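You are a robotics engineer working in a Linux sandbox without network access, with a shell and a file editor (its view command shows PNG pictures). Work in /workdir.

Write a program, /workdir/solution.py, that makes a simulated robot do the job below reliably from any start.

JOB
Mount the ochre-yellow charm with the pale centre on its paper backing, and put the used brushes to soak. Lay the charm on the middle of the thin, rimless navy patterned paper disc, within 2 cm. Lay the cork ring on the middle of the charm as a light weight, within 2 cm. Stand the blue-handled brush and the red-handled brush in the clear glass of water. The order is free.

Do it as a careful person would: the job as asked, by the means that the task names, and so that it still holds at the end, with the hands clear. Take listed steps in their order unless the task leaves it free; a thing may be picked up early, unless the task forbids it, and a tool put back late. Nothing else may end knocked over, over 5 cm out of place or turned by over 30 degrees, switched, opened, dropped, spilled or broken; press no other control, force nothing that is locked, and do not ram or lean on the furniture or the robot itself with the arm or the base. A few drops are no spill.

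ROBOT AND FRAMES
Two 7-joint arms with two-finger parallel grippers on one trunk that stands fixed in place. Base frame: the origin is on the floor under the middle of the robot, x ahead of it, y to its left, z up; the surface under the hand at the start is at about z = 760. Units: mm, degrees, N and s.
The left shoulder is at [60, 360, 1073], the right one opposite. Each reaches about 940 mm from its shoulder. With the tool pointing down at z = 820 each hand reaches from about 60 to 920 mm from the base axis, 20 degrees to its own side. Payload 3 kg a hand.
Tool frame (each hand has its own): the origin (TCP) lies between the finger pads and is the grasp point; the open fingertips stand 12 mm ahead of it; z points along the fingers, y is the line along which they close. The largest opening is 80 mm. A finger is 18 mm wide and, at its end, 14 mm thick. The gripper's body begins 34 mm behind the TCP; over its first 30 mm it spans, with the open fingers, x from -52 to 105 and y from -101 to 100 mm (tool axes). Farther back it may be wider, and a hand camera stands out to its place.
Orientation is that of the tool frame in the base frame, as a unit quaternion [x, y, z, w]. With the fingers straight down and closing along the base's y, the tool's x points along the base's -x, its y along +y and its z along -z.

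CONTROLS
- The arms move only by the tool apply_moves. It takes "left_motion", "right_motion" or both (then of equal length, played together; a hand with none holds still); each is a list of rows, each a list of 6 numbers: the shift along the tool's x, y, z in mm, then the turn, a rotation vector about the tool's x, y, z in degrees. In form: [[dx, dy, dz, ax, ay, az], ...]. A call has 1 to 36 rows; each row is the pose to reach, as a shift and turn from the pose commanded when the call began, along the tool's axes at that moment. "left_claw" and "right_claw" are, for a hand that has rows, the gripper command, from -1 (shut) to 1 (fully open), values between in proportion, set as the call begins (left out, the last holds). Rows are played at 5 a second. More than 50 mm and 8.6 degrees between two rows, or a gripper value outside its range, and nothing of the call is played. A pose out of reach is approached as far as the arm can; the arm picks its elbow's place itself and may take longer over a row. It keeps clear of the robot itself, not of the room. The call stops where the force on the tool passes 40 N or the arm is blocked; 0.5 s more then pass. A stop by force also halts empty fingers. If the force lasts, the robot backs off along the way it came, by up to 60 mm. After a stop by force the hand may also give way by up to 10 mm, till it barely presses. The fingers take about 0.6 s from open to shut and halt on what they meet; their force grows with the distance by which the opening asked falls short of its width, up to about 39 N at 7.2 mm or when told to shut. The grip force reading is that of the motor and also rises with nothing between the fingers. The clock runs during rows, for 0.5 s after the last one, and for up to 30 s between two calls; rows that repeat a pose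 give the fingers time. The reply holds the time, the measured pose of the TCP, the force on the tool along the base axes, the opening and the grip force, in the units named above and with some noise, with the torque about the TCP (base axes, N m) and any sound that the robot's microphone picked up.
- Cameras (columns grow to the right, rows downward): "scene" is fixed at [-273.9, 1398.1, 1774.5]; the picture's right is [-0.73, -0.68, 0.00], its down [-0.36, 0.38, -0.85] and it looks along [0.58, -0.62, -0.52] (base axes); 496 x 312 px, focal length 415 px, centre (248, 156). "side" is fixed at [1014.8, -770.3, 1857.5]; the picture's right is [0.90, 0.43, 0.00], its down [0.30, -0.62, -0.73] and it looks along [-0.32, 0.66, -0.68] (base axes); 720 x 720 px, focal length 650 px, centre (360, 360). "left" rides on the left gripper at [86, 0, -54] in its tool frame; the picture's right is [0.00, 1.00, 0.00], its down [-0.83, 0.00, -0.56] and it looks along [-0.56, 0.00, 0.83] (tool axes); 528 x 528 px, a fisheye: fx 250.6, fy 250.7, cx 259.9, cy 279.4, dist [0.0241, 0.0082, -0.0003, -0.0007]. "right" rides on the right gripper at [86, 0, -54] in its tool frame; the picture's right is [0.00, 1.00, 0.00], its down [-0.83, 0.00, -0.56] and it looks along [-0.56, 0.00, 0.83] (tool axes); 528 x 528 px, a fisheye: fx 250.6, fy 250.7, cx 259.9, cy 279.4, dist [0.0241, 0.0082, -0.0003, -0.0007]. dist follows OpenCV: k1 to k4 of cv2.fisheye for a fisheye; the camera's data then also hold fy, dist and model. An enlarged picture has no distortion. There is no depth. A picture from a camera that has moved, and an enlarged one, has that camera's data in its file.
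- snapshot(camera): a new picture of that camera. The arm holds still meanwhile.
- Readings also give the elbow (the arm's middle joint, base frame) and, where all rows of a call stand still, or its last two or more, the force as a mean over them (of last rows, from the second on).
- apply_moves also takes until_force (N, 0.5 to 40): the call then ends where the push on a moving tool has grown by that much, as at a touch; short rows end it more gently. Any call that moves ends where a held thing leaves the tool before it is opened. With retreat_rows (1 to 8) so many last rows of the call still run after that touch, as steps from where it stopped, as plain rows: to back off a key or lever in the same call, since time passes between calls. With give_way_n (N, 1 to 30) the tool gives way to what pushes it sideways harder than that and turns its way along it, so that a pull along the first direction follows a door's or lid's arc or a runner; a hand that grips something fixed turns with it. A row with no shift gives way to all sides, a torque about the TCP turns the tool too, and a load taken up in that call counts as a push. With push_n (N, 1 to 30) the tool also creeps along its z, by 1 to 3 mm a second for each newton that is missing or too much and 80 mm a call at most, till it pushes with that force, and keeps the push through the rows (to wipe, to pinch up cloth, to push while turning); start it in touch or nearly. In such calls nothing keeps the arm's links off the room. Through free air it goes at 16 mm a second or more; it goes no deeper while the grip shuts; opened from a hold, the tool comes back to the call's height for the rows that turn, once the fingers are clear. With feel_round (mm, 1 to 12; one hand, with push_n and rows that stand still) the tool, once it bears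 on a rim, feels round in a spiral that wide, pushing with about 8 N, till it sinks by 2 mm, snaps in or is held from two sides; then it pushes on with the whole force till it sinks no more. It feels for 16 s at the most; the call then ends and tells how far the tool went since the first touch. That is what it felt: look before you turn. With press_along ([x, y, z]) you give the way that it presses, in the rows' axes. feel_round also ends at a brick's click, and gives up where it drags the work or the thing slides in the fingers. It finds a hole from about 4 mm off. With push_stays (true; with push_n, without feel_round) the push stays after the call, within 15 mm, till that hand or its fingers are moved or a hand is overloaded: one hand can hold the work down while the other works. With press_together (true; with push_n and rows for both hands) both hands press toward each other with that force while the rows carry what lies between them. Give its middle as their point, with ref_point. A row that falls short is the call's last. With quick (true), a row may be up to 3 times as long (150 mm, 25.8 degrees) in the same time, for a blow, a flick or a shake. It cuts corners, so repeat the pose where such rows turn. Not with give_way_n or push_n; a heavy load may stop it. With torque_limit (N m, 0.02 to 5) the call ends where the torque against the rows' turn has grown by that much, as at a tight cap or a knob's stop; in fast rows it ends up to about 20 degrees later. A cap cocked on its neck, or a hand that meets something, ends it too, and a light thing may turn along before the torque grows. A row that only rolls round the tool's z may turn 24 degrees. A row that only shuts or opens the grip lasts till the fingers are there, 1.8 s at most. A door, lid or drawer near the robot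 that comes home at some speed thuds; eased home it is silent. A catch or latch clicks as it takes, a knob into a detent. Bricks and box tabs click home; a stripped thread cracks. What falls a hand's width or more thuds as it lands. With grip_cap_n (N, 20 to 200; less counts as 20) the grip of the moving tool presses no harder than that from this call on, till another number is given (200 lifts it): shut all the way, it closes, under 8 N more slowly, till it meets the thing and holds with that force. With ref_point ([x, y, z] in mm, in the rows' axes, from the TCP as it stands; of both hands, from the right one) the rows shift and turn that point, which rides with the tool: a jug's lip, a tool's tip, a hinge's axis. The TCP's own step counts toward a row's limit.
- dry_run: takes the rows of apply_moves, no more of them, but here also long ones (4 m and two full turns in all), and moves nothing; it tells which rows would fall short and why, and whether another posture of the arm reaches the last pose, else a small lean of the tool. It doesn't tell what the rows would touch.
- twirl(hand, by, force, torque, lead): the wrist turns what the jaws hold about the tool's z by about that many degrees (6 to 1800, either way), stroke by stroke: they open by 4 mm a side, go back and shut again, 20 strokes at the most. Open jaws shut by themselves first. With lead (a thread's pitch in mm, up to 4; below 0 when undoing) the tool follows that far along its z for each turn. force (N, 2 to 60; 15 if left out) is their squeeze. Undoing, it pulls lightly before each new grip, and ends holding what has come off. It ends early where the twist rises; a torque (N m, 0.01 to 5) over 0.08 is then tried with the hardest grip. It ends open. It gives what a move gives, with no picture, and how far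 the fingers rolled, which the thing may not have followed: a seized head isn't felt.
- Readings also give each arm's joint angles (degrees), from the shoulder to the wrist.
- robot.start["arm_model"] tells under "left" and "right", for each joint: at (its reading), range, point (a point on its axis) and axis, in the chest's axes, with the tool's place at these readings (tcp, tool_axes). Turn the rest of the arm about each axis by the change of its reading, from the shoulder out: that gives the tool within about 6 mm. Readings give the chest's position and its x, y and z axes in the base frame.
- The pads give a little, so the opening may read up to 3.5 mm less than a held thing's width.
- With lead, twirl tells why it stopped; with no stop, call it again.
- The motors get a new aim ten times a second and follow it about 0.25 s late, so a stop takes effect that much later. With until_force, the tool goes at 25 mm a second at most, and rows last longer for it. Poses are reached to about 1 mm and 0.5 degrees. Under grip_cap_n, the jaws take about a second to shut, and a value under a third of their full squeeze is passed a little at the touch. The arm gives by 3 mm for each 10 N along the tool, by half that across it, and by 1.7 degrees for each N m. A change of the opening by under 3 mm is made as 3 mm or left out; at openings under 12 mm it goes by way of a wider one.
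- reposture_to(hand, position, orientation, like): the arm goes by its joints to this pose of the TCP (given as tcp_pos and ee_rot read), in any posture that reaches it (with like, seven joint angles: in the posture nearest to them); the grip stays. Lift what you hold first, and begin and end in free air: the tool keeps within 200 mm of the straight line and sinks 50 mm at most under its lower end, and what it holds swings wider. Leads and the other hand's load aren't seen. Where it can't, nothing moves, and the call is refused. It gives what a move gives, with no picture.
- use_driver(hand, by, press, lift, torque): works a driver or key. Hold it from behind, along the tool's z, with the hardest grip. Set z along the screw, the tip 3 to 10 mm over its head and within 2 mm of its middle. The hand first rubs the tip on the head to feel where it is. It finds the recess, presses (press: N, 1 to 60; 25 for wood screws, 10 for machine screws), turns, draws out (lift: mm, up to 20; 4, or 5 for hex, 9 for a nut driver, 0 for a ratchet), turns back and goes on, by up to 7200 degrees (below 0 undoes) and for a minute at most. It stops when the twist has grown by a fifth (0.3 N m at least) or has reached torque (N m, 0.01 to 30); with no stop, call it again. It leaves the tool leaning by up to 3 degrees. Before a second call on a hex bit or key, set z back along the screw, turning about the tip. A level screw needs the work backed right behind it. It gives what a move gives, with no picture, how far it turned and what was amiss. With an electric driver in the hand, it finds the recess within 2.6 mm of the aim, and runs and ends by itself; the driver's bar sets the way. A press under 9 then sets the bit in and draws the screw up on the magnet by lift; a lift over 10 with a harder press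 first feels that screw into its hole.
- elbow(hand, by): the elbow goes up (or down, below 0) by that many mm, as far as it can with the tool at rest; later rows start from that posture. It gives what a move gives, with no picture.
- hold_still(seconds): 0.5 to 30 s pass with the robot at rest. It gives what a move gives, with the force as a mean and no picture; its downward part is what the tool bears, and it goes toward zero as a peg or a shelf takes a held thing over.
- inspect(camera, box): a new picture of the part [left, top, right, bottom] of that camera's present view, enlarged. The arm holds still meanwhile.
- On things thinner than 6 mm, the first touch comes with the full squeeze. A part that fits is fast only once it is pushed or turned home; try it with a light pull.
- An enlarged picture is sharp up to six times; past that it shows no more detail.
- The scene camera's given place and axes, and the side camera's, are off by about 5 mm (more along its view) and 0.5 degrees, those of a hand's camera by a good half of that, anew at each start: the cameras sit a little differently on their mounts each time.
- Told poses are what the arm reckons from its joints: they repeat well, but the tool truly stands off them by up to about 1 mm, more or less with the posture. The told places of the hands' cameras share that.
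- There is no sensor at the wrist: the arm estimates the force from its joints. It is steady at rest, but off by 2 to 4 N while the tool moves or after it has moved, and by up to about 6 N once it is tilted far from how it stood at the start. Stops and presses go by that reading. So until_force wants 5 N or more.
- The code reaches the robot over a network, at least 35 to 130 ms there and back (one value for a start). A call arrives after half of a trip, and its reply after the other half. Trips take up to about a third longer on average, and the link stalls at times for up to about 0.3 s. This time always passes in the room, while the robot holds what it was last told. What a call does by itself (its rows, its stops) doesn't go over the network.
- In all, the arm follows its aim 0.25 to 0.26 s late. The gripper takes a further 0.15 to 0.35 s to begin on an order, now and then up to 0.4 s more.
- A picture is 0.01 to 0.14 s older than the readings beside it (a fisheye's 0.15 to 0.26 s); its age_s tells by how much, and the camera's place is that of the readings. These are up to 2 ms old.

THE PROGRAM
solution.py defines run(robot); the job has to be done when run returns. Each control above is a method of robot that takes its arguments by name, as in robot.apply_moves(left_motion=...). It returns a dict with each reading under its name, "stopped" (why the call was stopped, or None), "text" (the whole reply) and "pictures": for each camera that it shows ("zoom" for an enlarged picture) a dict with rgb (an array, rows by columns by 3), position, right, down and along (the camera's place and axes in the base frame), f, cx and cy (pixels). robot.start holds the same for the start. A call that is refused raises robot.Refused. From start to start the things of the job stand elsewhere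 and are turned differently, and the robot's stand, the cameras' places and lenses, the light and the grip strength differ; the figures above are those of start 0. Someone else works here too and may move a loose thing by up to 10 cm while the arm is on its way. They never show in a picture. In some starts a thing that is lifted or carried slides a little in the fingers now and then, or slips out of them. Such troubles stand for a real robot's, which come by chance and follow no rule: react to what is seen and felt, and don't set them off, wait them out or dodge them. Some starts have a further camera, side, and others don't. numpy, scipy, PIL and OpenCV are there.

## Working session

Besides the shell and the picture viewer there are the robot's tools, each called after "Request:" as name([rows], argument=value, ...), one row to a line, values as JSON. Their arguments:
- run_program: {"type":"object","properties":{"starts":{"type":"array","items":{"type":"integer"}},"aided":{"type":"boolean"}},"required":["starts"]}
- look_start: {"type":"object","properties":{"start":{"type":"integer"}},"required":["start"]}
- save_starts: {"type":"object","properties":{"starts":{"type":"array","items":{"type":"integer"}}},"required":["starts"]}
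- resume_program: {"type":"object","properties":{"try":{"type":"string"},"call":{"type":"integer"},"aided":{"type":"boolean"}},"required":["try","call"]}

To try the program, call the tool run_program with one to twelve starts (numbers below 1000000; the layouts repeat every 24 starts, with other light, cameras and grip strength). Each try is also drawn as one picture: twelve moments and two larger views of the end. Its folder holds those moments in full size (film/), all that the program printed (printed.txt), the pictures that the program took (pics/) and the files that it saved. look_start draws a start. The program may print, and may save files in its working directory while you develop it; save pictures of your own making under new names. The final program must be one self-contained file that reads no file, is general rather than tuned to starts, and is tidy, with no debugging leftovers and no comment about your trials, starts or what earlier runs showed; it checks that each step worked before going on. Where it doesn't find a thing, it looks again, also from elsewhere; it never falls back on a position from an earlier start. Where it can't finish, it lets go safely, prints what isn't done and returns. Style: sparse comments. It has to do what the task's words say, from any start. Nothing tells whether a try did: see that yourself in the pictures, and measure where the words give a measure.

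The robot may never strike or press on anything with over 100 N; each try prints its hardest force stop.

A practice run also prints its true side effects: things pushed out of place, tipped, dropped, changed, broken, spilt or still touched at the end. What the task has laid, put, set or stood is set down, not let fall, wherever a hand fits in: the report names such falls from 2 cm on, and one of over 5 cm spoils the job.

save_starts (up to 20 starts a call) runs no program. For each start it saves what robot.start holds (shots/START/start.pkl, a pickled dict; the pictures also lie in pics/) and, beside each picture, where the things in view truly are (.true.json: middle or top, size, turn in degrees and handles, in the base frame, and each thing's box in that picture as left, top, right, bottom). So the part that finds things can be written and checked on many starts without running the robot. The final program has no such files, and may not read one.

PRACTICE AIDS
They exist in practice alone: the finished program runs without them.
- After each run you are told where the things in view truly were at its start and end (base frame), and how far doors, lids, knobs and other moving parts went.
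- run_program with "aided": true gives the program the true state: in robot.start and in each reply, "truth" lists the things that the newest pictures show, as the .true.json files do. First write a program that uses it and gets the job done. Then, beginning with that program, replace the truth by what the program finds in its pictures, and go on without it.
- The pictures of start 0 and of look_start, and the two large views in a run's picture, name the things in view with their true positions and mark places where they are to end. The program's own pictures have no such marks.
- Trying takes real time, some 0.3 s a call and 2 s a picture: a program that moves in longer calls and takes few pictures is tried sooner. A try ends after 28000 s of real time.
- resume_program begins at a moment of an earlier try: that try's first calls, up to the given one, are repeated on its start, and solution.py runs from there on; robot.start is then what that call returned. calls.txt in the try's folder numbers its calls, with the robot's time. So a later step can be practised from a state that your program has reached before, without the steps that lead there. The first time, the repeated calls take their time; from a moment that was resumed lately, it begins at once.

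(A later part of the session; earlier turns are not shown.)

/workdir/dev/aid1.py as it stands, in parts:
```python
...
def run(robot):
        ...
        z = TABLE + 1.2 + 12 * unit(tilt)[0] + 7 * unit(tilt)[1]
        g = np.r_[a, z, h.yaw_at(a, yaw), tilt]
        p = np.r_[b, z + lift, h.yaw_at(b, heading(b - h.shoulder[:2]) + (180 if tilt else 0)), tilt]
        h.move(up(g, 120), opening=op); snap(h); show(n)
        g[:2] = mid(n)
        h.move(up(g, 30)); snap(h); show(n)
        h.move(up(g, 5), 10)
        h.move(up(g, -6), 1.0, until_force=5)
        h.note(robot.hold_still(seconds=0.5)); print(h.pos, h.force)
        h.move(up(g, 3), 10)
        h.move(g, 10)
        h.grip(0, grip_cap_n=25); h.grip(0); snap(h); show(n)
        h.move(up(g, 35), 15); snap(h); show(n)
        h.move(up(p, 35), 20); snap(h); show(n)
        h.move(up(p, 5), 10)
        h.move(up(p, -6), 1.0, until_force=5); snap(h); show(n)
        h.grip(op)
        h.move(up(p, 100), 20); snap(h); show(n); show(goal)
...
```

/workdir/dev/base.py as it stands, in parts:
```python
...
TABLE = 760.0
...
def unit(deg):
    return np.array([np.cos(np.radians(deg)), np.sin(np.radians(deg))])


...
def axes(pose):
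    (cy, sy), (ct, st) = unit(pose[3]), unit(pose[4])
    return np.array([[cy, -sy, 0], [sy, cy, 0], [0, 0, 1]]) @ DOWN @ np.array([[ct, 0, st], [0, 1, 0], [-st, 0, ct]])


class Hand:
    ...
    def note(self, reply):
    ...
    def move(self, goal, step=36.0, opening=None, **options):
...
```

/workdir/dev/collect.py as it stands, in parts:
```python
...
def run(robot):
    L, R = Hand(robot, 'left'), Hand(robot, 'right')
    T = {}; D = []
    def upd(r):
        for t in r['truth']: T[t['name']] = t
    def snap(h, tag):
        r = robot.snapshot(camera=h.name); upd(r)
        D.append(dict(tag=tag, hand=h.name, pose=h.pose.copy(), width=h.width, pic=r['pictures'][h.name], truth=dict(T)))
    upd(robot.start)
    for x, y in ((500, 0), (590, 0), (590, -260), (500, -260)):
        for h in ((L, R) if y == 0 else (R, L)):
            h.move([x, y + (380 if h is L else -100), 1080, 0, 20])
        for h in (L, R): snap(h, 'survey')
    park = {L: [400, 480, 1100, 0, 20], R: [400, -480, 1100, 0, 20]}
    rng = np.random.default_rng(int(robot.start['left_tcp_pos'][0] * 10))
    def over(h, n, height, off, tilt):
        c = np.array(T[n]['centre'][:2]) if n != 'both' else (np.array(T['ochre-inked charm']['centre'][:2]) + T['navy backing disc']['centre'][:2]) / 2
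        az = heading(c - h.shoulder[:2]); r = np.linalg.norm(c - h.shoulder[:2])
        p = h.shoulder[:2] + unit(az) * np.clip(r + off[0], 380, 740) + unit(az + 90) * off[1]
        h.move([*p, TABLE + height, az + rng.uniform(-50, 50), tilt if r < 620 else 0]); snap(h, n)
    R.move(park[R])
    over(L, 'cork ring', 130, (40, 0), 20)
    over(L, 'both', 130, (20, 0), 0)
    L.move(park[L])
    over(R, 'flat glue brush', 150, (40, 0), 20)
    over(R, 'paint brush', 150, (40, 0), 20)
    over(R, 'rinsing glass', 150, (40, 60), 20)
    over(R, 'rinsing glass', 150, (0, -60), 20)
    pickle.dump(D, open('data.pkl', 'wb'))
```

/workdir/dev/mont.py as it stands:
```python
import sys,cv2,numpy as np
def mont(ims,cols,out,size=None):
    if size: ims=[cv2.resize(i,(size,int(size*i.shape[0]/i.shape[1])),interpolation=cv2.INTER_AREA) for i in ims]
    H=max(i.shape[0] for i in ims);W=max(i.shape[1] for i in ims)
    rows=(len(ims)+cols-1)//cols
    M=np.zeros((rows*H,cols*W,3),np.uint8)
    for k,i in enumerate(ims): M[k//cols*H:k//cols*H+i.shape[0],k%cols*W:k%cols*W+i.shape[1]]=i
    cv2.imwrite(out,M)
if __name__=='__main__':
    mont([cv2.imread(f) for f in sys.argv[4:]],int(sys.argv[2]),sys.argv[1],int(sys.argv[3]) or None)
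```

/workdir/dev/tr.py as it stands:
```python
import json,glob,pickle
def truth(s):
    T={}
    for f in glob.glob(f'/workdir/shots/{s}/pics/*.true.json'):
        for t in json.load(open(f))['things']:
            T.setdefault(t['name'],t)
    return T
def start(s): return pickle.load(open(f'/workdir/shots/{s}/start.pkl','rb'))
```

Request:
run_program(starts=[1,2,3,4], aided=true)

```text
start 1: the program ran to its end; ended at 55 s after 32 calls; force stops 0; side effects: none; picture: runs/005_start1/film.png
truly, at the start (base frame, mm): ochre-inked charm middle [821.0, 101.0, 765.0], turned 142.0 degrees; navy backing disc middle [803.0, 48.0, 761.0], turned 84.0 degrees; cork ring middle [520.0, 329.0, 766.0], turned 19.0 degrees; flat glue brush middle [700.0, -23.0, 764.0], turned -89.0 degrees; water glass top [500.0, -217.0, 766.0], turned -76.0 degrees; charm stand middle [1164.0, 929.0, 849.0], turned 97.0 degrees; paint brush middle [440.0, 74.0, 764.0], turned 97.0 degrees; rinsing glass middle [500.0, -217.0, 803.0], turned -76.0 degrees; felt-faced presser middle [830.0, -185.0, 792.0], turned -90.0 degrees; heat tool switch middle [780.0, -405.0, 814.0], slid to 0.0 (shut 0.0, open 10.0); lid middle [875.0, -105.0, 830.0], turned -90.0 degrees; craft heat tool middle [780.0, -381.0, 786.0], turned -90.0 degrees
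truly, at the end (base frame, mm): ochre-inked charm middle [821.0, 101.0, 765.0], turned 142.0 degrees; navy backing disc middle [803.0, 48.0, 761.0], turned 84.0 degrees; cork ring middle [520.0, 329.0, 766.0], turned 19.0 degrees; flat glue brush middle [700.0, -23.0, 764.0], turned -89.0 degrees; water glass top [500.0, -217.0, 766.0], turned -76.0 degrees; charm stand middle [1164.0, 929.0, 849.0], turned 97.0 degrees; paint brush middle [440.0, 74.0, 764.0], turned 97.0 degrees; rinsing glass middle [500.0, -217.0, 803.0], turned -76.0 degrees; heat tool switch middle [780.0, -405.0, 814.0], slid to 0.0 (shut 0.0, open 10.0); craft heat tool middle [780.0, -381.0, 786.0], turned -90.0 degrees; felt-faced presser middle [830.0, -185.0, 792.0], turned -90.0 degrees; rose pendant middle [869.0, -270.0, 761.0], turned -82.0 degrees; bluebell pendant middle [882.0, -325.0, 761.0], turned -82.0 degrees; lid middle [875.0, -105.0, 830.0], turned -90.0 degrees; decoupage glue jar middle [875.0, -105.0, 796.0], turned -90.0 degrees
truly, parts that move: heat tool switch slides from 0 (shut) to 10 (open) mm: 0 at the start, 0 to 0 on the way, 0 at the end; punch lever turns from -18 (shut) to 8 (open) degrees: -18 at the start, -18 to -18 on the way, -18 at the end; punch ram slides from -18 (shut) to 8 (open) mm: -17.6 at the start, -17.6 to -17.6 on the way, -17.6 at the end; punch drawer slides from 0 (shut) to 135 (open) mm: 0 at the start, 0 to 0 on the way, 0 at the end

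start 2: the program ran to its end; ended at 54 s after 32 calls; force stops 0; side effects: none; picture: runs/005_start2/film.png
truly, at the start (base frame, mm): ochre-inked charm middle [763.0, 179.0, 764.0], turned 150.0 degrees; navy backing disc middle [726.0, 87.0, 761.0], turned 6.0 degrees; cork ring middle [530.0, 472.0, 766.0], turned 2.0 degrees; flat glue brush middle [660.0, -163.0, 764.0], turned -108.0 degrees; water glass top [545.0, -122.0, 766.0], turned -97.0 degrees; charm stand middle [1006.0, 963.0, 849.0], turned 4.0 degrees; paint brush middle [392.0, 60.0, 764.0], turned 168.0 degrees; rinsing glass middle [545.0, -122.0, 803.0], turned -97.0 degrees; finished flower charm middle [743.0, 271.0, 764.0], turned -62.0 degrees; punch lever middle [723.0, 535.0, 870.0], turned to -18.0 degrees (shut -18.0, open 8.0); felt-faced presser middle [730.0, -185.0, 792.0], turned -90.0 degrees; lid middle [775.0, -105.0, 830.0], turned -90.0 degrees; punch ram middle [730.0, 535.0, 834.0], slid to -17.6 (shut -18.0, open 8.0); ink-stained scrap paper middle [703.0, 115.0, 760.0], its own corners [[630.0, 198.0, 760.0], [629.0, 32.0, 763.0], [775.0, 32.0, 760.0], [776.0, 198.0, 761.0]], 100% lying open; punch drawer middle [682.0, 535.0, 770.0], slid to 0.0 (shut 0.0, open 135.0); decoupage glue jar middle [775.0, -105.0, 796.0], turned -90.0 degrees
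truly, at the end (base frame, mm): ochre-inked charm middle [763.0, 179.0, 764.0], turned 150.0 degrees; navy backing disc middle [726.0, 87.0, 761.0], turned 6.0 degrees; cork ring middle [530.0, 472.0, 766.0], turned 2.0 degrees; flat glue brush middle [660.0, -163.0, 764.0], turned -108.0 degrees; water glass top [545.0, -122.0, 766.0], turned -97.0 degrees; charm stand middle [1006.0, 963.0, 849.0], turned 4.0 degrees; paint brush middle [392.0, 60.0, 764.0], turned 168.0 degrees; rinsing glass middle [545.0, -122.0, 803.0], turned -97.0 degrees; felt-faced presser middle [730.0, -185.0, 792.0], turned -90.0 degrees; lid middle [775.0, -105.0, 830.0], turned -90.0 degrees; decoupage glue jar middle [775.0, -105.0, 796.0], turned -90.0 degrees; rose pendant middle [769.0, -270.0, 761.0], turned -82.0 degrees; heat tool switch middle [680.0, -405.0, 814.0], slid to 0.0 (shut 0.0, open 10.0); craft heat tool middle [680.0, -381.0, 786.0], turned -90.0 degrees; bluebell pendant middle [782.0, -325.0, 761.0], turned -82.0 degrees; ink-stained scrap paper middle [703.0, 115.0, 760.0], its own corners [[630.0, 198.0, 760.0], [629.0, 32.0, 763.0], [775.0, 32.0, 760.0], [776.0, 198.0, 761.0]], 100% lying open
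truly, parts that move: punch lever turns from -18 (shut) to 8 (open) degrees: -18 at the start, -18 to -18 on the way, -18 at the end; punch ram slides from -18 (shut) to 8 (open) mm: -17.6 at the start, -17.6 to -17.6 on the way, -17.6 at the end; punch drawer slides from 0 (shut) to 135 (open) mm: 0 at the start, 0 to 0 on the way, 0 at the end; heat tool switch slides from 0 (shut) to 10 (open) mm: 0 at the start, 0 to 0 on the way, 0 at the end

start 3: the program ran to its end; ended at 48 s after 31 calls; force stops 0; side effects: none; picture: runs/005_start3/film.png
truly, at the start (base frame, mm): ochre-inked charm middle [823.0, 66.0, 764.0], turned 27.0 degrees; navy backing disc middle [761.0, 4.0, 761.0], turned -89.0 degrees; cork ring middle [533.0, 256.0, 766.0], turned -114.0 degrees; flat glue brush middle [672.0, -293.0, 764.0], turned 37.0 degrees; water glass top [598.0, -132.0, 766.0], turned 73.0 degrees; charm stand middle [1027.0, 824.0, 849.0], turned -175.0 degrees; paint brush middle [583.0, -27.0, 764.0], turned 8.0 degrees; rinsing glass middle [598.0, -132.0, 803.0], turned 73.0 degrees; lid middle [825.0, -205.0, 830.0], turned -90.0 degrees; felt-faced presser middle [780.0, -285.0, 792.0], turned -90.0 degrees; decoupage glue jar middle [825.0, -205.0, 796.0], turned -90.0 degrees; finished flower charm middle [793.0, 171.0, 764.0], turned -62.0 degrees; punch lever middle [773.0, 435.0, 870.0], turned to -18.0 degrees (shut -18.0, open 8.0); rose pendant middle [819.0, -370.0, 761.0], turned -82.0 degrees; punch ram middle [780.0, 435.0, 834.0], slid to -17.6 (shut -18.0, open 8.0); ink-stained scrap paper middle [753.0, 15.0, 760.0], its own corners [[680.0, 98.0, 760.0], [679.0, -68.0, 763.0], [825.0, -69.0, 760.0], [826.0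, 97.0, 763.0]], 100% lying open
truly, at the end (base frame, mm): ochre-inked charm middle [823.0, 66.0, 764.0], turned 27.0 degrees; navy backing disc middle [761.0, 4.0, 761.0], turned -89.0 degrees; cork ring middle [533.0, 256.0, 766.0], turned -114.0 degrees; flat glue brush middle [672.0, -293.0, 764.0], turned 37.0 degrees; water glass top [598.0, -132.0, 766.0], turned 73.0 degrees; charm stand middle [1027.0, 824.0, 849.0], turned -175.0 degrees; paint brush middle [583.0, -27.0, 764.0], turned 8.0 degrees; rinsing glass middle [598.0, -132.0, 803.0], turned 73.0 degrees; lid middle [825.0, -205.0, 830.0], turned -90.0 degrees; felt-faced presser middle [780.0, -285.0, 792.0], turned -90.0 degrees; decoupage glue jar middle [825.0, -205.0, 796.0], turned -90.0 degrees; ink-stained scrap paper middle [753.0, 15.0, 760.0], its own corners [[680.0, 98.0, 760.0], [679.0, -68.0, 763.0], [825.0, -69.0, 760.0], [826.0, 97.0, 763.0]], 100% lying open; rose pendant middle [819.0, -370.0, 761.0], turned -82.0 degrees; bluebell pendant middle [832.0, -425.0, 761.0], turned -82.0 degrees; craft heat tool middle [730.0, -481.0, 786.0], turned -90.0 degrees; heat tool switch middle [730.0, -505.0, 814.0], slid to 0.0 (shut 0.0, open 10.0)
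truly, parts that move: punch lever turns from -18 (shut) to 8 (open) degrees: -18 at the start, -18 to -18 on the way, -18 at the end; punch ram slides from -18 (shut) to 8 (open) mm: -17.6 at the start, -17.6 to -17.6 on the way, -17.6 at the end; heat tool switch slides from 0 (shut) to 10 (open) mm: 0 at the start, 0 to 0 on the way, 0 at the end; punch drawer slides from 0 (shut) to 135 (open) mm: 0 at the start, 0 to 0 on the way, 0 at the end

start 4: the program ran to its end; ended at 55 s after 31 calls; force stops 0; side effects: none; picture: runs/005_start4/film.png
truly, at the start (base frame, mm): ochre-inked charm middle [601.0, 79.0, 764.0], turned 142.0 degrees; navy backing disc middle [653.0, 112.0, 761.0], turned -47.0 degrees; cork ring middle [324.0, 345.0, 766.0], turned 164.0 degrees; flat glue brush middle [546.0, -140.0, 764.0], turned 92.0 degrees; water glass top [372.0, -321.0, 766.0], turned 96.0 degrees; charm stand middle [975.0, 873.0, 849.0], turned 107.0 degrees; paint brush middle [403.0, -70.0, 764.0], turned 30.0 degrees; felt-faced presser middle [630.0, -235.0, 792.0], turned -90.0 degrees; finished flower charm middle [643.0, 221.0, 764.0], turned -62.0 degrees; rinsing glass middle [372.0, -321.0, 803.0], turned 96.0 degrees; lid middle [675.0, -155.0, 830.0], turned -90.0 degrees; twine knot middle [683.0, 268.0, 763.0], turned -90.0 degrees; heat tool switch middle [580.0, -455.0, 814.0], slid to 0.0 (shut 0.0, open 10.0); decoupage glue jar middle [675.0, -155.0, 796.0], turned -90.0 degrees; ink-stained scrap paper middle [603.0, 65.0, 760.0], its own corners [[530.0, 148.0, 760.0], [529.0, -18.0, 763.0], [675.0, -18.0, 760.0], [676.0, 148.0, 763.0]], 100% lying open; rose pendant middle [669.0, -319.0, 761.0], turned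 -82.0 degrees
truly, at the end (base frame, mm): ochre-inked charm middle [601.0, 79.0, 764.0], turned 142.0 degrees; navy backing disc middle [653.0, 112.0, 761.0], turned -47.0 degrees; cork ring middle [324.0, 345.0, 766.0], turned 164.0 degrees; flat glue brush middle [546.0, -140.0, 764.0], turned 92.0 degrees; water glass top [372.0, -321.0, 766.0], turned 96.0 degrees; charm stand middle [975.0, 873.0, 849.0], turned 107.0 degrees; paint brush middle [403.0, -70.0, 764.0], turned 30.0 degrees; rinsing glass middle [372.0, -321.0, 803.0], turned 96.0 degrees; heat tool switch middle [580.0, -455.0, 814.0], slid to 0.0 (shut 0.0, open 10.0); craft heat tool middle [580.0, -430.0, 786.0], turned -90.0 degrees; felt-faced presser middle [630.0, -235.0, 792.0], turned -90.0 degrees; rose pendant middle [669.0, -319.0, 761.0], turned -82.0 degrees; bluebell pendant middle [682.0, -374.0, 761.0], turned -82.0 degrees; punch lever middle [623.0, 485.0, 870.0], turned to -18.0 degrees (shut -18.0, open 8.0); lid middle [675.0, -155.0, 830.0], turned -90.0 degrees; resin brush middle [745.0, -400.0, 764.0], turned 86.0 degrees
truly, parts that move: heat tool switch slides from 0 (shut) to 10 (open) mm: 0 at the start, 0 to 0 on the way, 0 at the end; punch lever turns from -18 (shut) to 8 (open) degrees: -18 at the start, -18 to -18 on the way, -18 at the end; punch ram slides from -18 (shut) to 8 (open) mm: -17.6 at the start, -17.6 to -17.6 on the way, -17.6 at the end; punch drawer slides from 0 (shut) to 135 (open) mm: 0 at the start, 0 to 0 on the way, 0 at the end
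```

```bash
cd /workdir; ls runs/005_start1; cat > dev/vis.py <<'E'
import numpy as np
import cv2
from scipy import ndimage
from base import *


class View:
    """A fisheye picture with the place from which it was taken."""

    def __init__(self, picture, hand_pos, hand_rot, opening):
        self.rgb = np.asarray(picture["rgb"], np.float32)
        self.eye = np.array(picture["position"], float)
        self.rot = np.array([picture[k] for k in ("right", "down", "along")], float)
        self.focal = np.array([picture["f"], picture["fy"]])
        self.centre = np.array([picture["cx"], picture["cy"]])
        self.dist = np.array(picture["dist"], float)
        self.clear = self.unhidden(hand_pos, hand_rot, opening)

    def pixels(self, points):
        ray = (points - self.eye) @ self.rot.T
        side = np.hypot(ray[..., 0], ray[..., 1]) + 1e-9
        angle = np.minimum(np.arctan2(side, ray[..., 2]), 1.6)
        bent = angle * np.polyval([*self.dist[::-1], 1.0], angle ** 2)
        return (ray[..., :2] * (bent / side)[..., None] * self.focal + self.centre).astype(np.float32)

    def unhidden(self, pos, rot, opening):
        mask = np.zeros(self.rgb.shape[:2], np.uint8)
        cv2.circle(mask, tuple(int(c) for c in self.centre), int(1.15 * self.focal[0]), 1, -1)
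        half = opening / 2
        boxes = [((-21, 21), (y, y + 20), (-60, -34)) for y in range(-100, 100, 20)]
        for s in (-1, 1):
            boxes += [((-10, 10), (s * (half - 1), s * (half + 15)), (-10, 13)),
                      ((-11, 11), (s * (half + 4), s * (half + 27)), (-36, -10))]
        for box in boxes:
            corners = np.stack(np.meshgrid(*box), -1).reshape(-1, 3) @ rot.T + pos
            cv2.fillConvexPoly(mask, cv2.convexHull(self.pixels(corners).astype(np.int32)), 0)
        return cv2.erode(mask, np.ones((15, 15), np.uint8))

    def sample(self, points):
        at = self.pixels(points)
        return cv2.remap(self.rgb, at, None, cv2.INTER_LINEAR), cv2.remap(self.clear, at, None, cv2.INTER_NEAREST) > 0


def level(low, high, z, cell=1.0):
    x, y = np.meshgrid(np.arange(low[0], high[0], cell), np.arange(low[1], high[1], cell), indexing="ij")
    return np.stack([x, y, np.full_like(x, z, dtype=float)], -1)
E
cat > dev/data.py <<'E'
import pickle,glob
from vis import *
from mont import mont
def load(path):
    D=pickle.load(open(path,'rb'))
    for d in D: d['view']=View(d['pic'],d['pose'][:3],axes(d['pose']),d['width'])
    return D
def bgr(a): return np.clip(a,0,255).astype(np.uint8)[...,::-1].copy()
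E
cd dev; python3 -c "
from data import *
ims=[]
for f in sorted(glob.glob('../runs/005*/**/data.pkl',recursive=True)):
    D=load(f)
    for i in (0,3,9,12):
        v=D[i]['view']; im=bgr(v.rgb); c,_=cv2.findContours(v.clear,1,1); cv2.drawContours(im,c,-1,(0,255,0),1); ims.append(im)
    print(v.focal,v.centre,v.dist,axes(D[12]['pose']).T@(v.eye-D[12]['pose'][:3]),(v.rot@axes(D[12]['pose']))[2])
mont(ims,4,'m.png',440)
"
```

```text
calls.txt
data.pkl
film
film.png
pics
printed.txt
solution.py
[250.6 250.7] [259.9 279.4] [ 0.0241  0.0082 -0.0003 -0.0007] [ 86.24230356   0.13162559 -54.55023145] [-5.61812489e-01 -1.26364163e-06  8.27270855e-01]
[250.6 250.7] [259.9 279.4] [ 0.0241  0.0082 -0.0003 -0.0007] [ 86.29740847  -0.43296548 -54.80346551] [-0.56123915  0.0044719   0.82752412]
[250.6 250.7] [259.9 279.4] [ 0.0241  0.0082 -0.0003 -0.0007] [ 86.22371929  -0.09899714 -54.47899073] [-0.5627557   0.00209878  0.82671049]
[250.6 250.7] [259.9 279.4] [ 0.0241  0.0082 -0.0003 -0.0007] [ 86.51598605  -0.104735   -54.44366986] [-5.62108052e-01 -6.68393423e-04  8.27008314e-01]
```

View /workdir/dev/m.png

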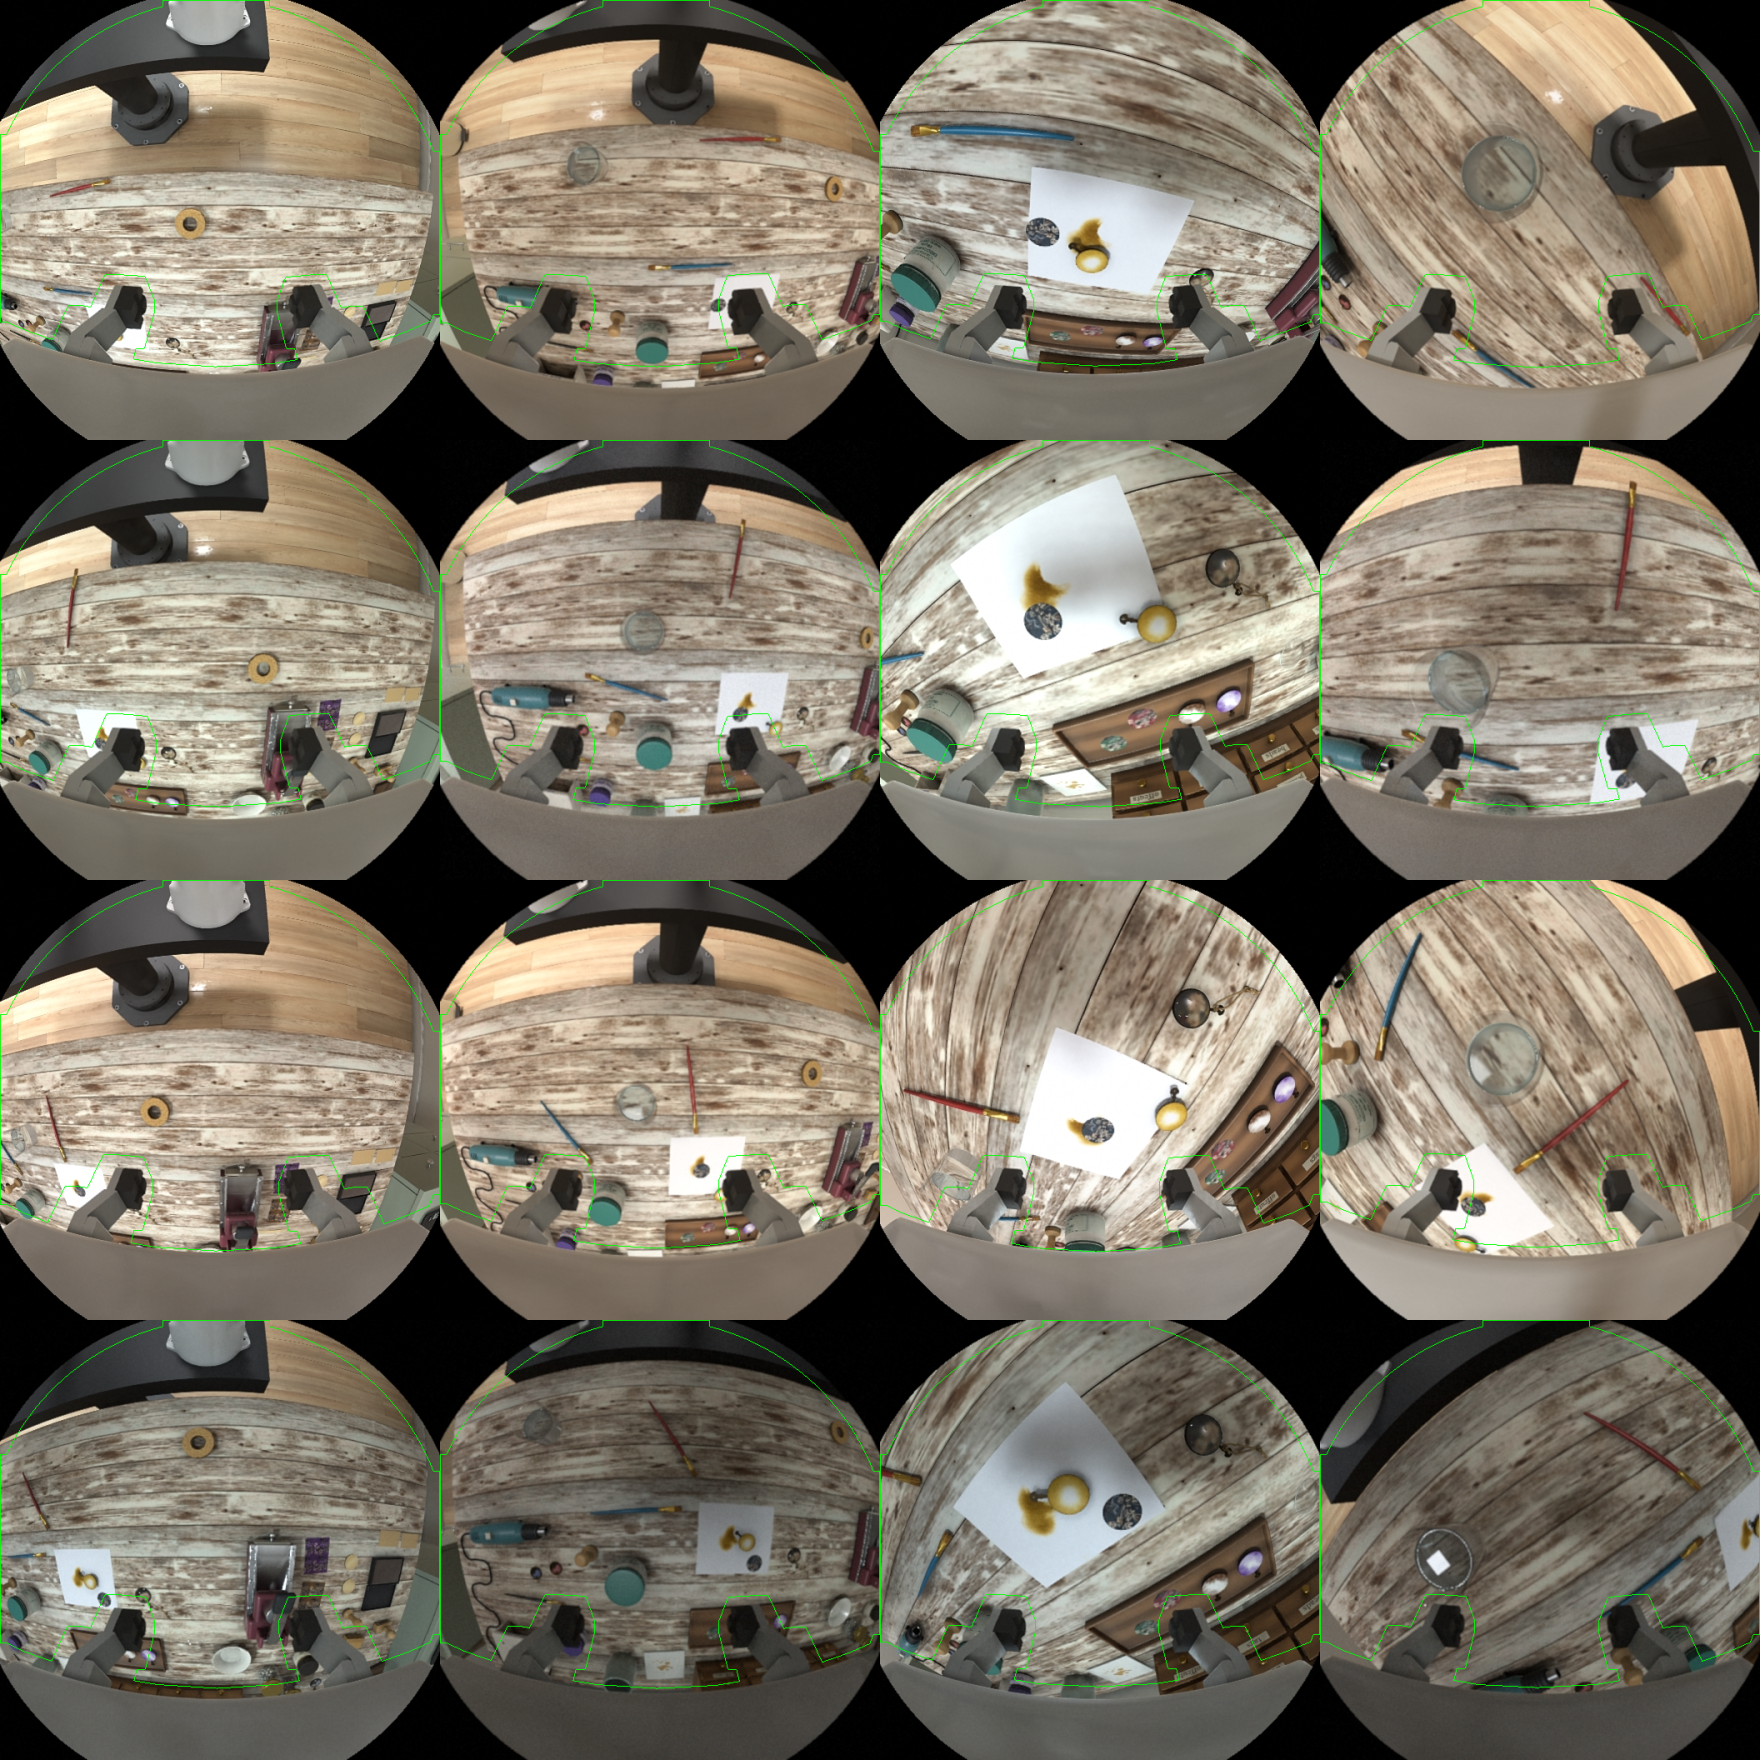

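Request:
save_starts(starts=[40,41,42,43,44,45,46,47,48,49,50,51,52,53,54,55,56,57,58,59])

```text
shots/40: start.pkl, pics/000_scene.true.json, pics/000_right.true.json, pics/000_left.true.json, pics/000_side.true.json
shots/41: start.pkl, pics/000_scene.true.json, pics/000_right.true.json, pics/000_left.true.json, pics/000_side.true.json
shots/42: start.pkl, pics/000_scene.true.json, pics/000_right.true.json, pics/000_left.true.json, pics/000_side.true.json
shots/43: start.pkl, pics/000_scene.true.json, pics/000_right.true.json, pics/000_left.true.json, pics/000_side.true.json
shots/44: start.pkl, pics/000_scene.true.json, pics/000_right.true.json, pics/000_left.true.json, pics/000_side.true.json
shots/45: start.pkl, pics/000_scene.true.json, pics/000_right.true.json, pics/000_left.true.json, pics/000_side.true.json
shots/46: start.pkl, pics/000_scene.true.json, pics/000_right.true.json, pics/000_left.true.json, pics/000_side.true.json
shots/47: start.pkl, pics/000_scene.true.json, pics/000_right.true.json, pics/000_left.true.json, pics/000_side.true.json
shots/48: start.pkl, pics/000_scene.true.json, pics/000_right.true.json, pics/000_left.true.json, pics/000_side.true.json
shots/49: start.pkl, pics/000_scene.true.json, pics/000_right.true.json, pics/000_left.true.json, pics/000_side.true.json
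shots/50: start.pkl, pics/000_scene.true.json, pics/000_right.true.json, pics/000_left.true.json, pics/000_side.true.json
shots/51: start.pkl, pics/000_scene.true.json, pics/000_right.true.json, pics/000_left.true.json, pics/000_side.true.json
shots/52: start.pkl, pics/000_scene.true.json, pics/000_right.true.json, pics/000_left.true.json, pics/000_side.true.json
shots/53: start.pkl, pics/000_scene.true.json, pics/000_right.true.json, pics/000_left.true.json, pics/000_side.true.json
shots/54: start.pkl, pics/000_scene.true.json, pics/000_right.true.json, pics/000_left.true.json, pics/000_side.true.json
shots/55: start.pkl, pics/000_scene.true.json, pics/000_right.true.json, pics/000_left.true.json, pics/000_side.true.json
shots/56: start.pkl, pics/000_scene.true.json, pics/000_right.true.json, pics/000_left.true.json, pics/000_side.true.json
shots/57: start.pkl, pics/000_scene.true.json, pics/000_right.true.json, pics/000_left.true.json, pics/000_side.true.json
shots/58: start.pkl, pics/000_scene.true.json, pics/000_right.true.json, pics/000_left.true.json, pics/000_side.true.json
shots/59: start.pkl, pics/000_scene.true.json, pics/000_right.true.json, pics/000_left.true.json, pics/000_side.true.json
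```

```bash
cd /workdir/dev; cat >> data.py <<'E'
from tr import truth,start
FIX={'finished flower charm':(743,321,-62),'sepia-inked charm':(909,252,-99),'violet-inked charm':(910,310,-78),'red backing disc':(888,190,0),'bluebell pendant':(782,-275,-82),'rose pendant':(769,-220,-82),'felt-faced presser':(730,-135,0),'lid':(775,-55,0)}
def full_truth(s):
    T={}
    for k in range(s%24,60,24): T.update(truth(k))
    o=np.array(T['felt-faced presser']['centre'][:2])-[730,-135]
    for n,(x,y,w) in FIX.items(): T.setdefault(n,dict(centre=[x+o[0],y+o[1],764],yaw=w))
    T['offset']=o
    return T
def mid(T,n):
    t=T[n]; c=np.array(t['centre'][:2],float)
    return c-(8.5 if 'charm' in n else 4 if 'pendant' in n else 0)*unit(t['yaw']+90)
def start_views(s,View=View):
    d=start(s)
    return [View(d['pictures'][h],np.array(d[h+'_tcp_pos']),Rotation.from_quat(d[h+'_ee_rot']).as_matrix(),80) for h in('left','right')]
E
cat > t1.py <<'E'
from data import *
np.set_printoptions(suppress=True,precision=2,linewidth=200)
def white(v):
    c,ok=v.sample(level((410,-450),(850,550),TABLE,8)); c=c[ok]; g=c.sum(1)
    lo,hi=np.percentile(g,[40,80]); return c[(g>=lo)&(g<=hi)].mean(0)
def tones(v,P):
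    c,ok=v.sample(P); l=np.log(c/white(v)+0.08)
    return np.stack([l.mean(-1),l[...,0]-l[...,1],l[...,1]-l[...,2]],-1),ok
if __name__=='__main__':
  S={}; W=[]; tiles=[]
  for s in range(60):
    T=full_truth(s)
    for v in start_views(s):
        W.append(white(v))
        for n in ['ochre-inked charm','navy backing disc','cork ring','rinsing glass',*FIX]:
            c=mid(T,n); z={'cork ring':772,'navy backing disc':761,'rinsing glass':810}.get(n,765)
            if np.linalg.norm(c-v.eye[:2])>1.3*(v.eye[2]-760): continue
            P=level(c-32,c+32,z); t,ok=tones(v,P)
            if not ok.all(): continue
            r=np.linalg.norm(P[...,:2]-c,axis=-1)
            S.setdefault(n,[]).append(np.r_[np.median(t[r<6],0),np.median(t[(r>11)&(r<17)],0),np.median(t[(r>21)&(r<27)],0)])
        for n in ('flat glue brush','paint brush'):
            c=mid(T,n); d=unit(T[n]['yaw']); e=unit(T[n]['yaw']+90)
            if np.linalg.norm(c-v.eye[:2])>1.0*(v.eye[2]-760): continue
            G=level((-14,-100),(14,100),764,.5); P=G.copy(); P[...,:2]=c+G[...,:1]*e+G[...,1:2]*d
            t,ok=tones(v,P)
            if not ok.all(): continue
            k=np.argmax(t[:,100:270,1].mean(1)*(1 if 'paint' in n else -1))
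            S.setdefault(n,[]).append(np.r_[np.median(t[k,100:270],0),np.median(t[k,290:335],0),np.median(t[k,350:372],0),k/2-14])
            tiles.append(bgr(v.sample(P)[0]/white(v)*180))
  for n,a in S.items():
    print(n,len(a)); print(np.percentile(a,[0,50,100],axis=0))
  W=np.array(W); print(np.percentile(np.c_[W,np.log(W[:,0]/W[:,1]),np.log(W[:,1]/W[:,2])],[0,5,50,95,100],axis=0))
  mont(tiles[:36],3,'m.png')
E
python3 t1.py
```

```text
ochre-inked charm 64
[[-0.23 -0.1  -0.09 -0.24 -0.02 -0.   -0.02 -0.08 -0.12]
 [ 0.32 -0.04 -0.   -0.05  0.06  0.32  0.2  -0.06 -0.08]
 [ 0.4   0.11  0.6   0.13  0.11  0.57  0.38 -0.    0.02]]
navy backing disc 76
[[-0.57 -0.11 -0.15 -0.52 -0.08 -0.14  0.11 -0.1  -0.15]
 [-0.37 -0.04 -0.09 -0.37 -0.06 -0.1   0.39 -0.07 -0.12]
 [-0.14 -0.01 -0.06 -0.02 -0.01 -0.06  0.52 -0.03 -0.07]]
cork ring 65
[[-1.5  -0.03 -0.02 -0.59  0.12  0.27 -0.26  0.11  0.24]
 [-0.47  0.02  0.02 -0.28  0.13  0.29 -0.13  0.14  0.32]
 [-0.18  0.24  0.53 -0.14  0.16  0.33 -0.07  0.16  0.34]]
finished flower charm 55
[[-0.23  0.01  0.04 -0.72 -0.    0.02  0.07 -0.02 -0.02]
 [-0.15  0.05  0.09 -0.27  0.02  0.04  0.12 -0.01 -0.  ]
 [-0.03  0.07  0.12 -0.07  0.05  0.08  0.17  0.    0.01]]
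flat glue brush 60
[[-0.76 -0.65 -0.33 -0.56 -0.04  0.16 -0.76  0.1   0.11 -7.  ]
 [-0.6  -0.53 -0.29 -0.24  0.08  0.46 -0.56  0.25  0.5  -0.25]
 [-0.39 -0.41 -0.27  0.17  0.16  0.65 -0.14  0.3   0.63  7.  ]]
rinsing glass 61
[[-0.3  -0.11 -0.11 -0.36 -0.1  -0.11 -0.33 -0.08 -0.05]
 [-0.12 -0.04 -0.01 -0.11 -0.05 -0.02 -0.17 -0.05 -0.03]
 [ 0.45 -0.    0.03  0.37 -0.01  0.02 -0.02 -0.03  0.01]]
bluebell pendant 38
[[-0.73 -0.12 -0.32 -0.89  0.01 -0.02 -0.06 -0.   -0.  ]
 [-0.39 -0.1  -0.28 -0.52  0.02  0.01  0.02  0.01  0.01]
 [-0.24 -0.02 -0.11 -0.17  0.08  0.09  0.07  0.02  0.02]]
rose pendant 48
[[-1.22  0.23 -0.1  -0.9   0.04  0.   -0.05  0.   -0.  ]
 [-0.43  0.35 -0.06 -0.56  0.11  0.06  0.02  0.02  0.01]
 [-0.29  0.41  0.11 -0.1   0.22  0.14  0.06  0.02  0.02]]
felt-faced presser 57
[[-0.65  0.13  0.2  -0.57  0.11  0.19 -0.23 -0.01 -0.02]
 [-0.37  0.14  0.23 -0.43  0.15  0.23 -0.08 -0.   -0.01]
 [-0.16  0.18  0.3  -0.23  0.17  0.27 -0.02  0.02  0.01]]
lid 53
[[-0.52 -0.12 -0.03 -0.43 -0.1  -0.02 -0.54 -0.1  -0.02]
 [-0.18 -0.06 -0.01 -0.28 -0.07 -0.   -0.34 -0.08 -0.  ]
 [-0.06 -0.02  0.01 -0.14 -0.04  0.01 -0.21 -0.06  0.01]]
paint brush 71
[[-1.01  0.52 -0.04 -0.72  0.04  0.29 -0.9   0.06  0.16 -7.5 ]
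 [-0.77  0.64 -0.   -0.4   0.14  0.52 -0.6   0.26  0.5   0.5 ]
 [-0.49  0.73  0.05  0.03  0.2   0.71 -0.17  0.31  0.71  7.5 ]]
sepia-inked charm 16
[[-0.58 -0.09 -0.08 -0.64  0.   -0.04 -0.53  0.15  0.1 ]
 [ 0.11 -0.   -0.04 -0.17  0.06  0.01 -0.48  0.17  0.14]
 [ 0.4   0.18  0.1   0.12  0.17  0.12 -0.43  0.18  0.16]]
violet-inked charm 16
[[ 0.09 -0.06 -0.27 -0.52  0.01 -0.29 -0.57  0.14  0.01]
 [ 0.26 -0.02 -0.2   0.06  0.03 -0.21 -0.48  0.16  0.09]
 [ 0.4   0.01 -0.14  0.16  0.1  -0.12 -0.42  0.18  0.12]]
red backing disc 9
[[-0.34  0.06 -0.09 -0.38  0.16 -0.06 -0.42  0.17  0.12]
 [-0.27  0.11 -0.06 -0.36  0.19 -0.04 -0.38  0.19  0.14]
 [-0.14  0.15 -0.05 -0.32  0.22 -0.01 -0.32  0.2   0.15]]
[[ 85.63  76.71  64.68   0.02   0.07]
 [151.55 145.74 128.53   0.03   0.09]
 [181.18 167.22 148.32   0.08   0.12]
 [208.4  192.17 171.34   0.12   0.16]
 [228.94 216.88 198.99   0.16   0.2 ]]
```

View /workdir/dev/m.png

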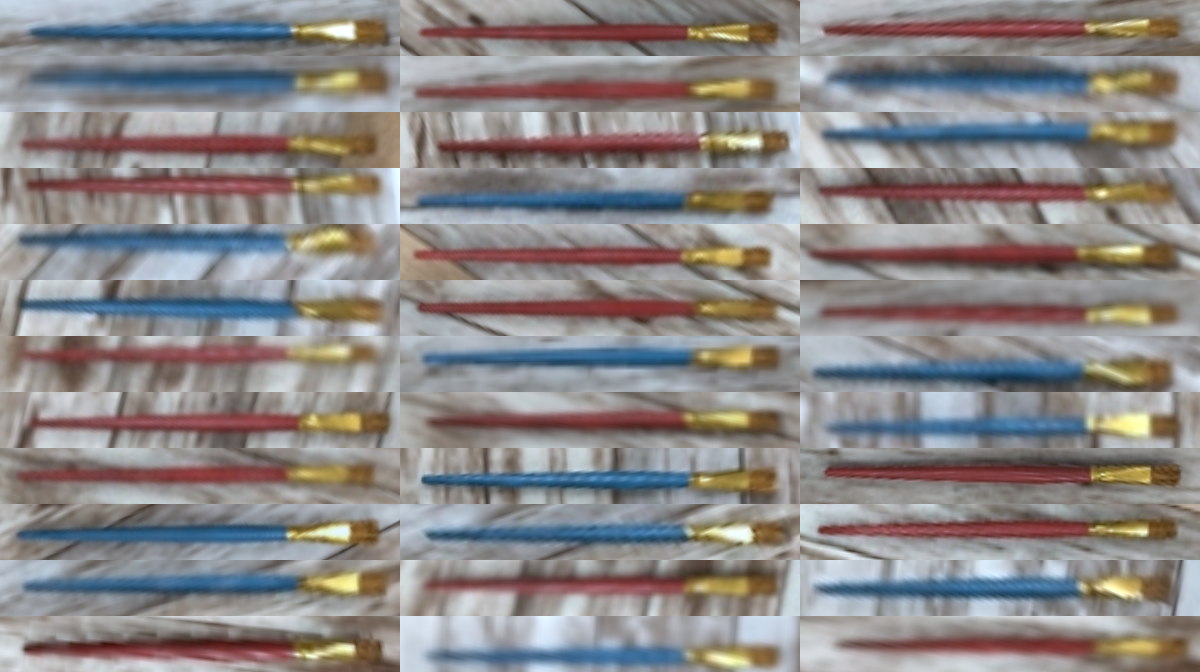

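```bash
cd /workdir; python3 - <<'E'
s=open('dev/collect.py').read()
a=s.index("    for x, y in ((500"); b=s.index("    rng =")
s=s[:a]+'''    park = {L: [420, 500, 1100, 0, 20], R: [420, -500, 1100, 0, 20]}
    for h in (L, R):
        D.append(dict(tag='survey', hand=h.name, pose=h.pose.copy(), width=h.width, pic=robot.start['pictures'][h.name], truth=dict(T)))
    for h in (L, R): h.move(park[h])
    for h in (L, R):
        for x, y, z, yaw, tilt in ((520, 400, 1060, 0, 25), (700, 350, 1060, 40, 10), (740, 40, 1040, -30, 5), (560, 60, 1060, -150, 25), (430, 170, 1040, -80, 30)):
            h.move([x, y * h.side, z, yaw * h.side, tilt]); snap(h, 'survey')
        h.move(park[h])
'''+s[b:]
s=s.replace("        r = robot.snapshot","        h.note(robot.hold_still(seconds=0.5))\n        r = robot.snapshot").replace("    R.move(park[R])\n","")
open('dev/collect.py','w').write(s)
E
sed -e '/print(/d' dev/base.py | cat - dev/collect.py > solution.py
```

```text
(no output)
```

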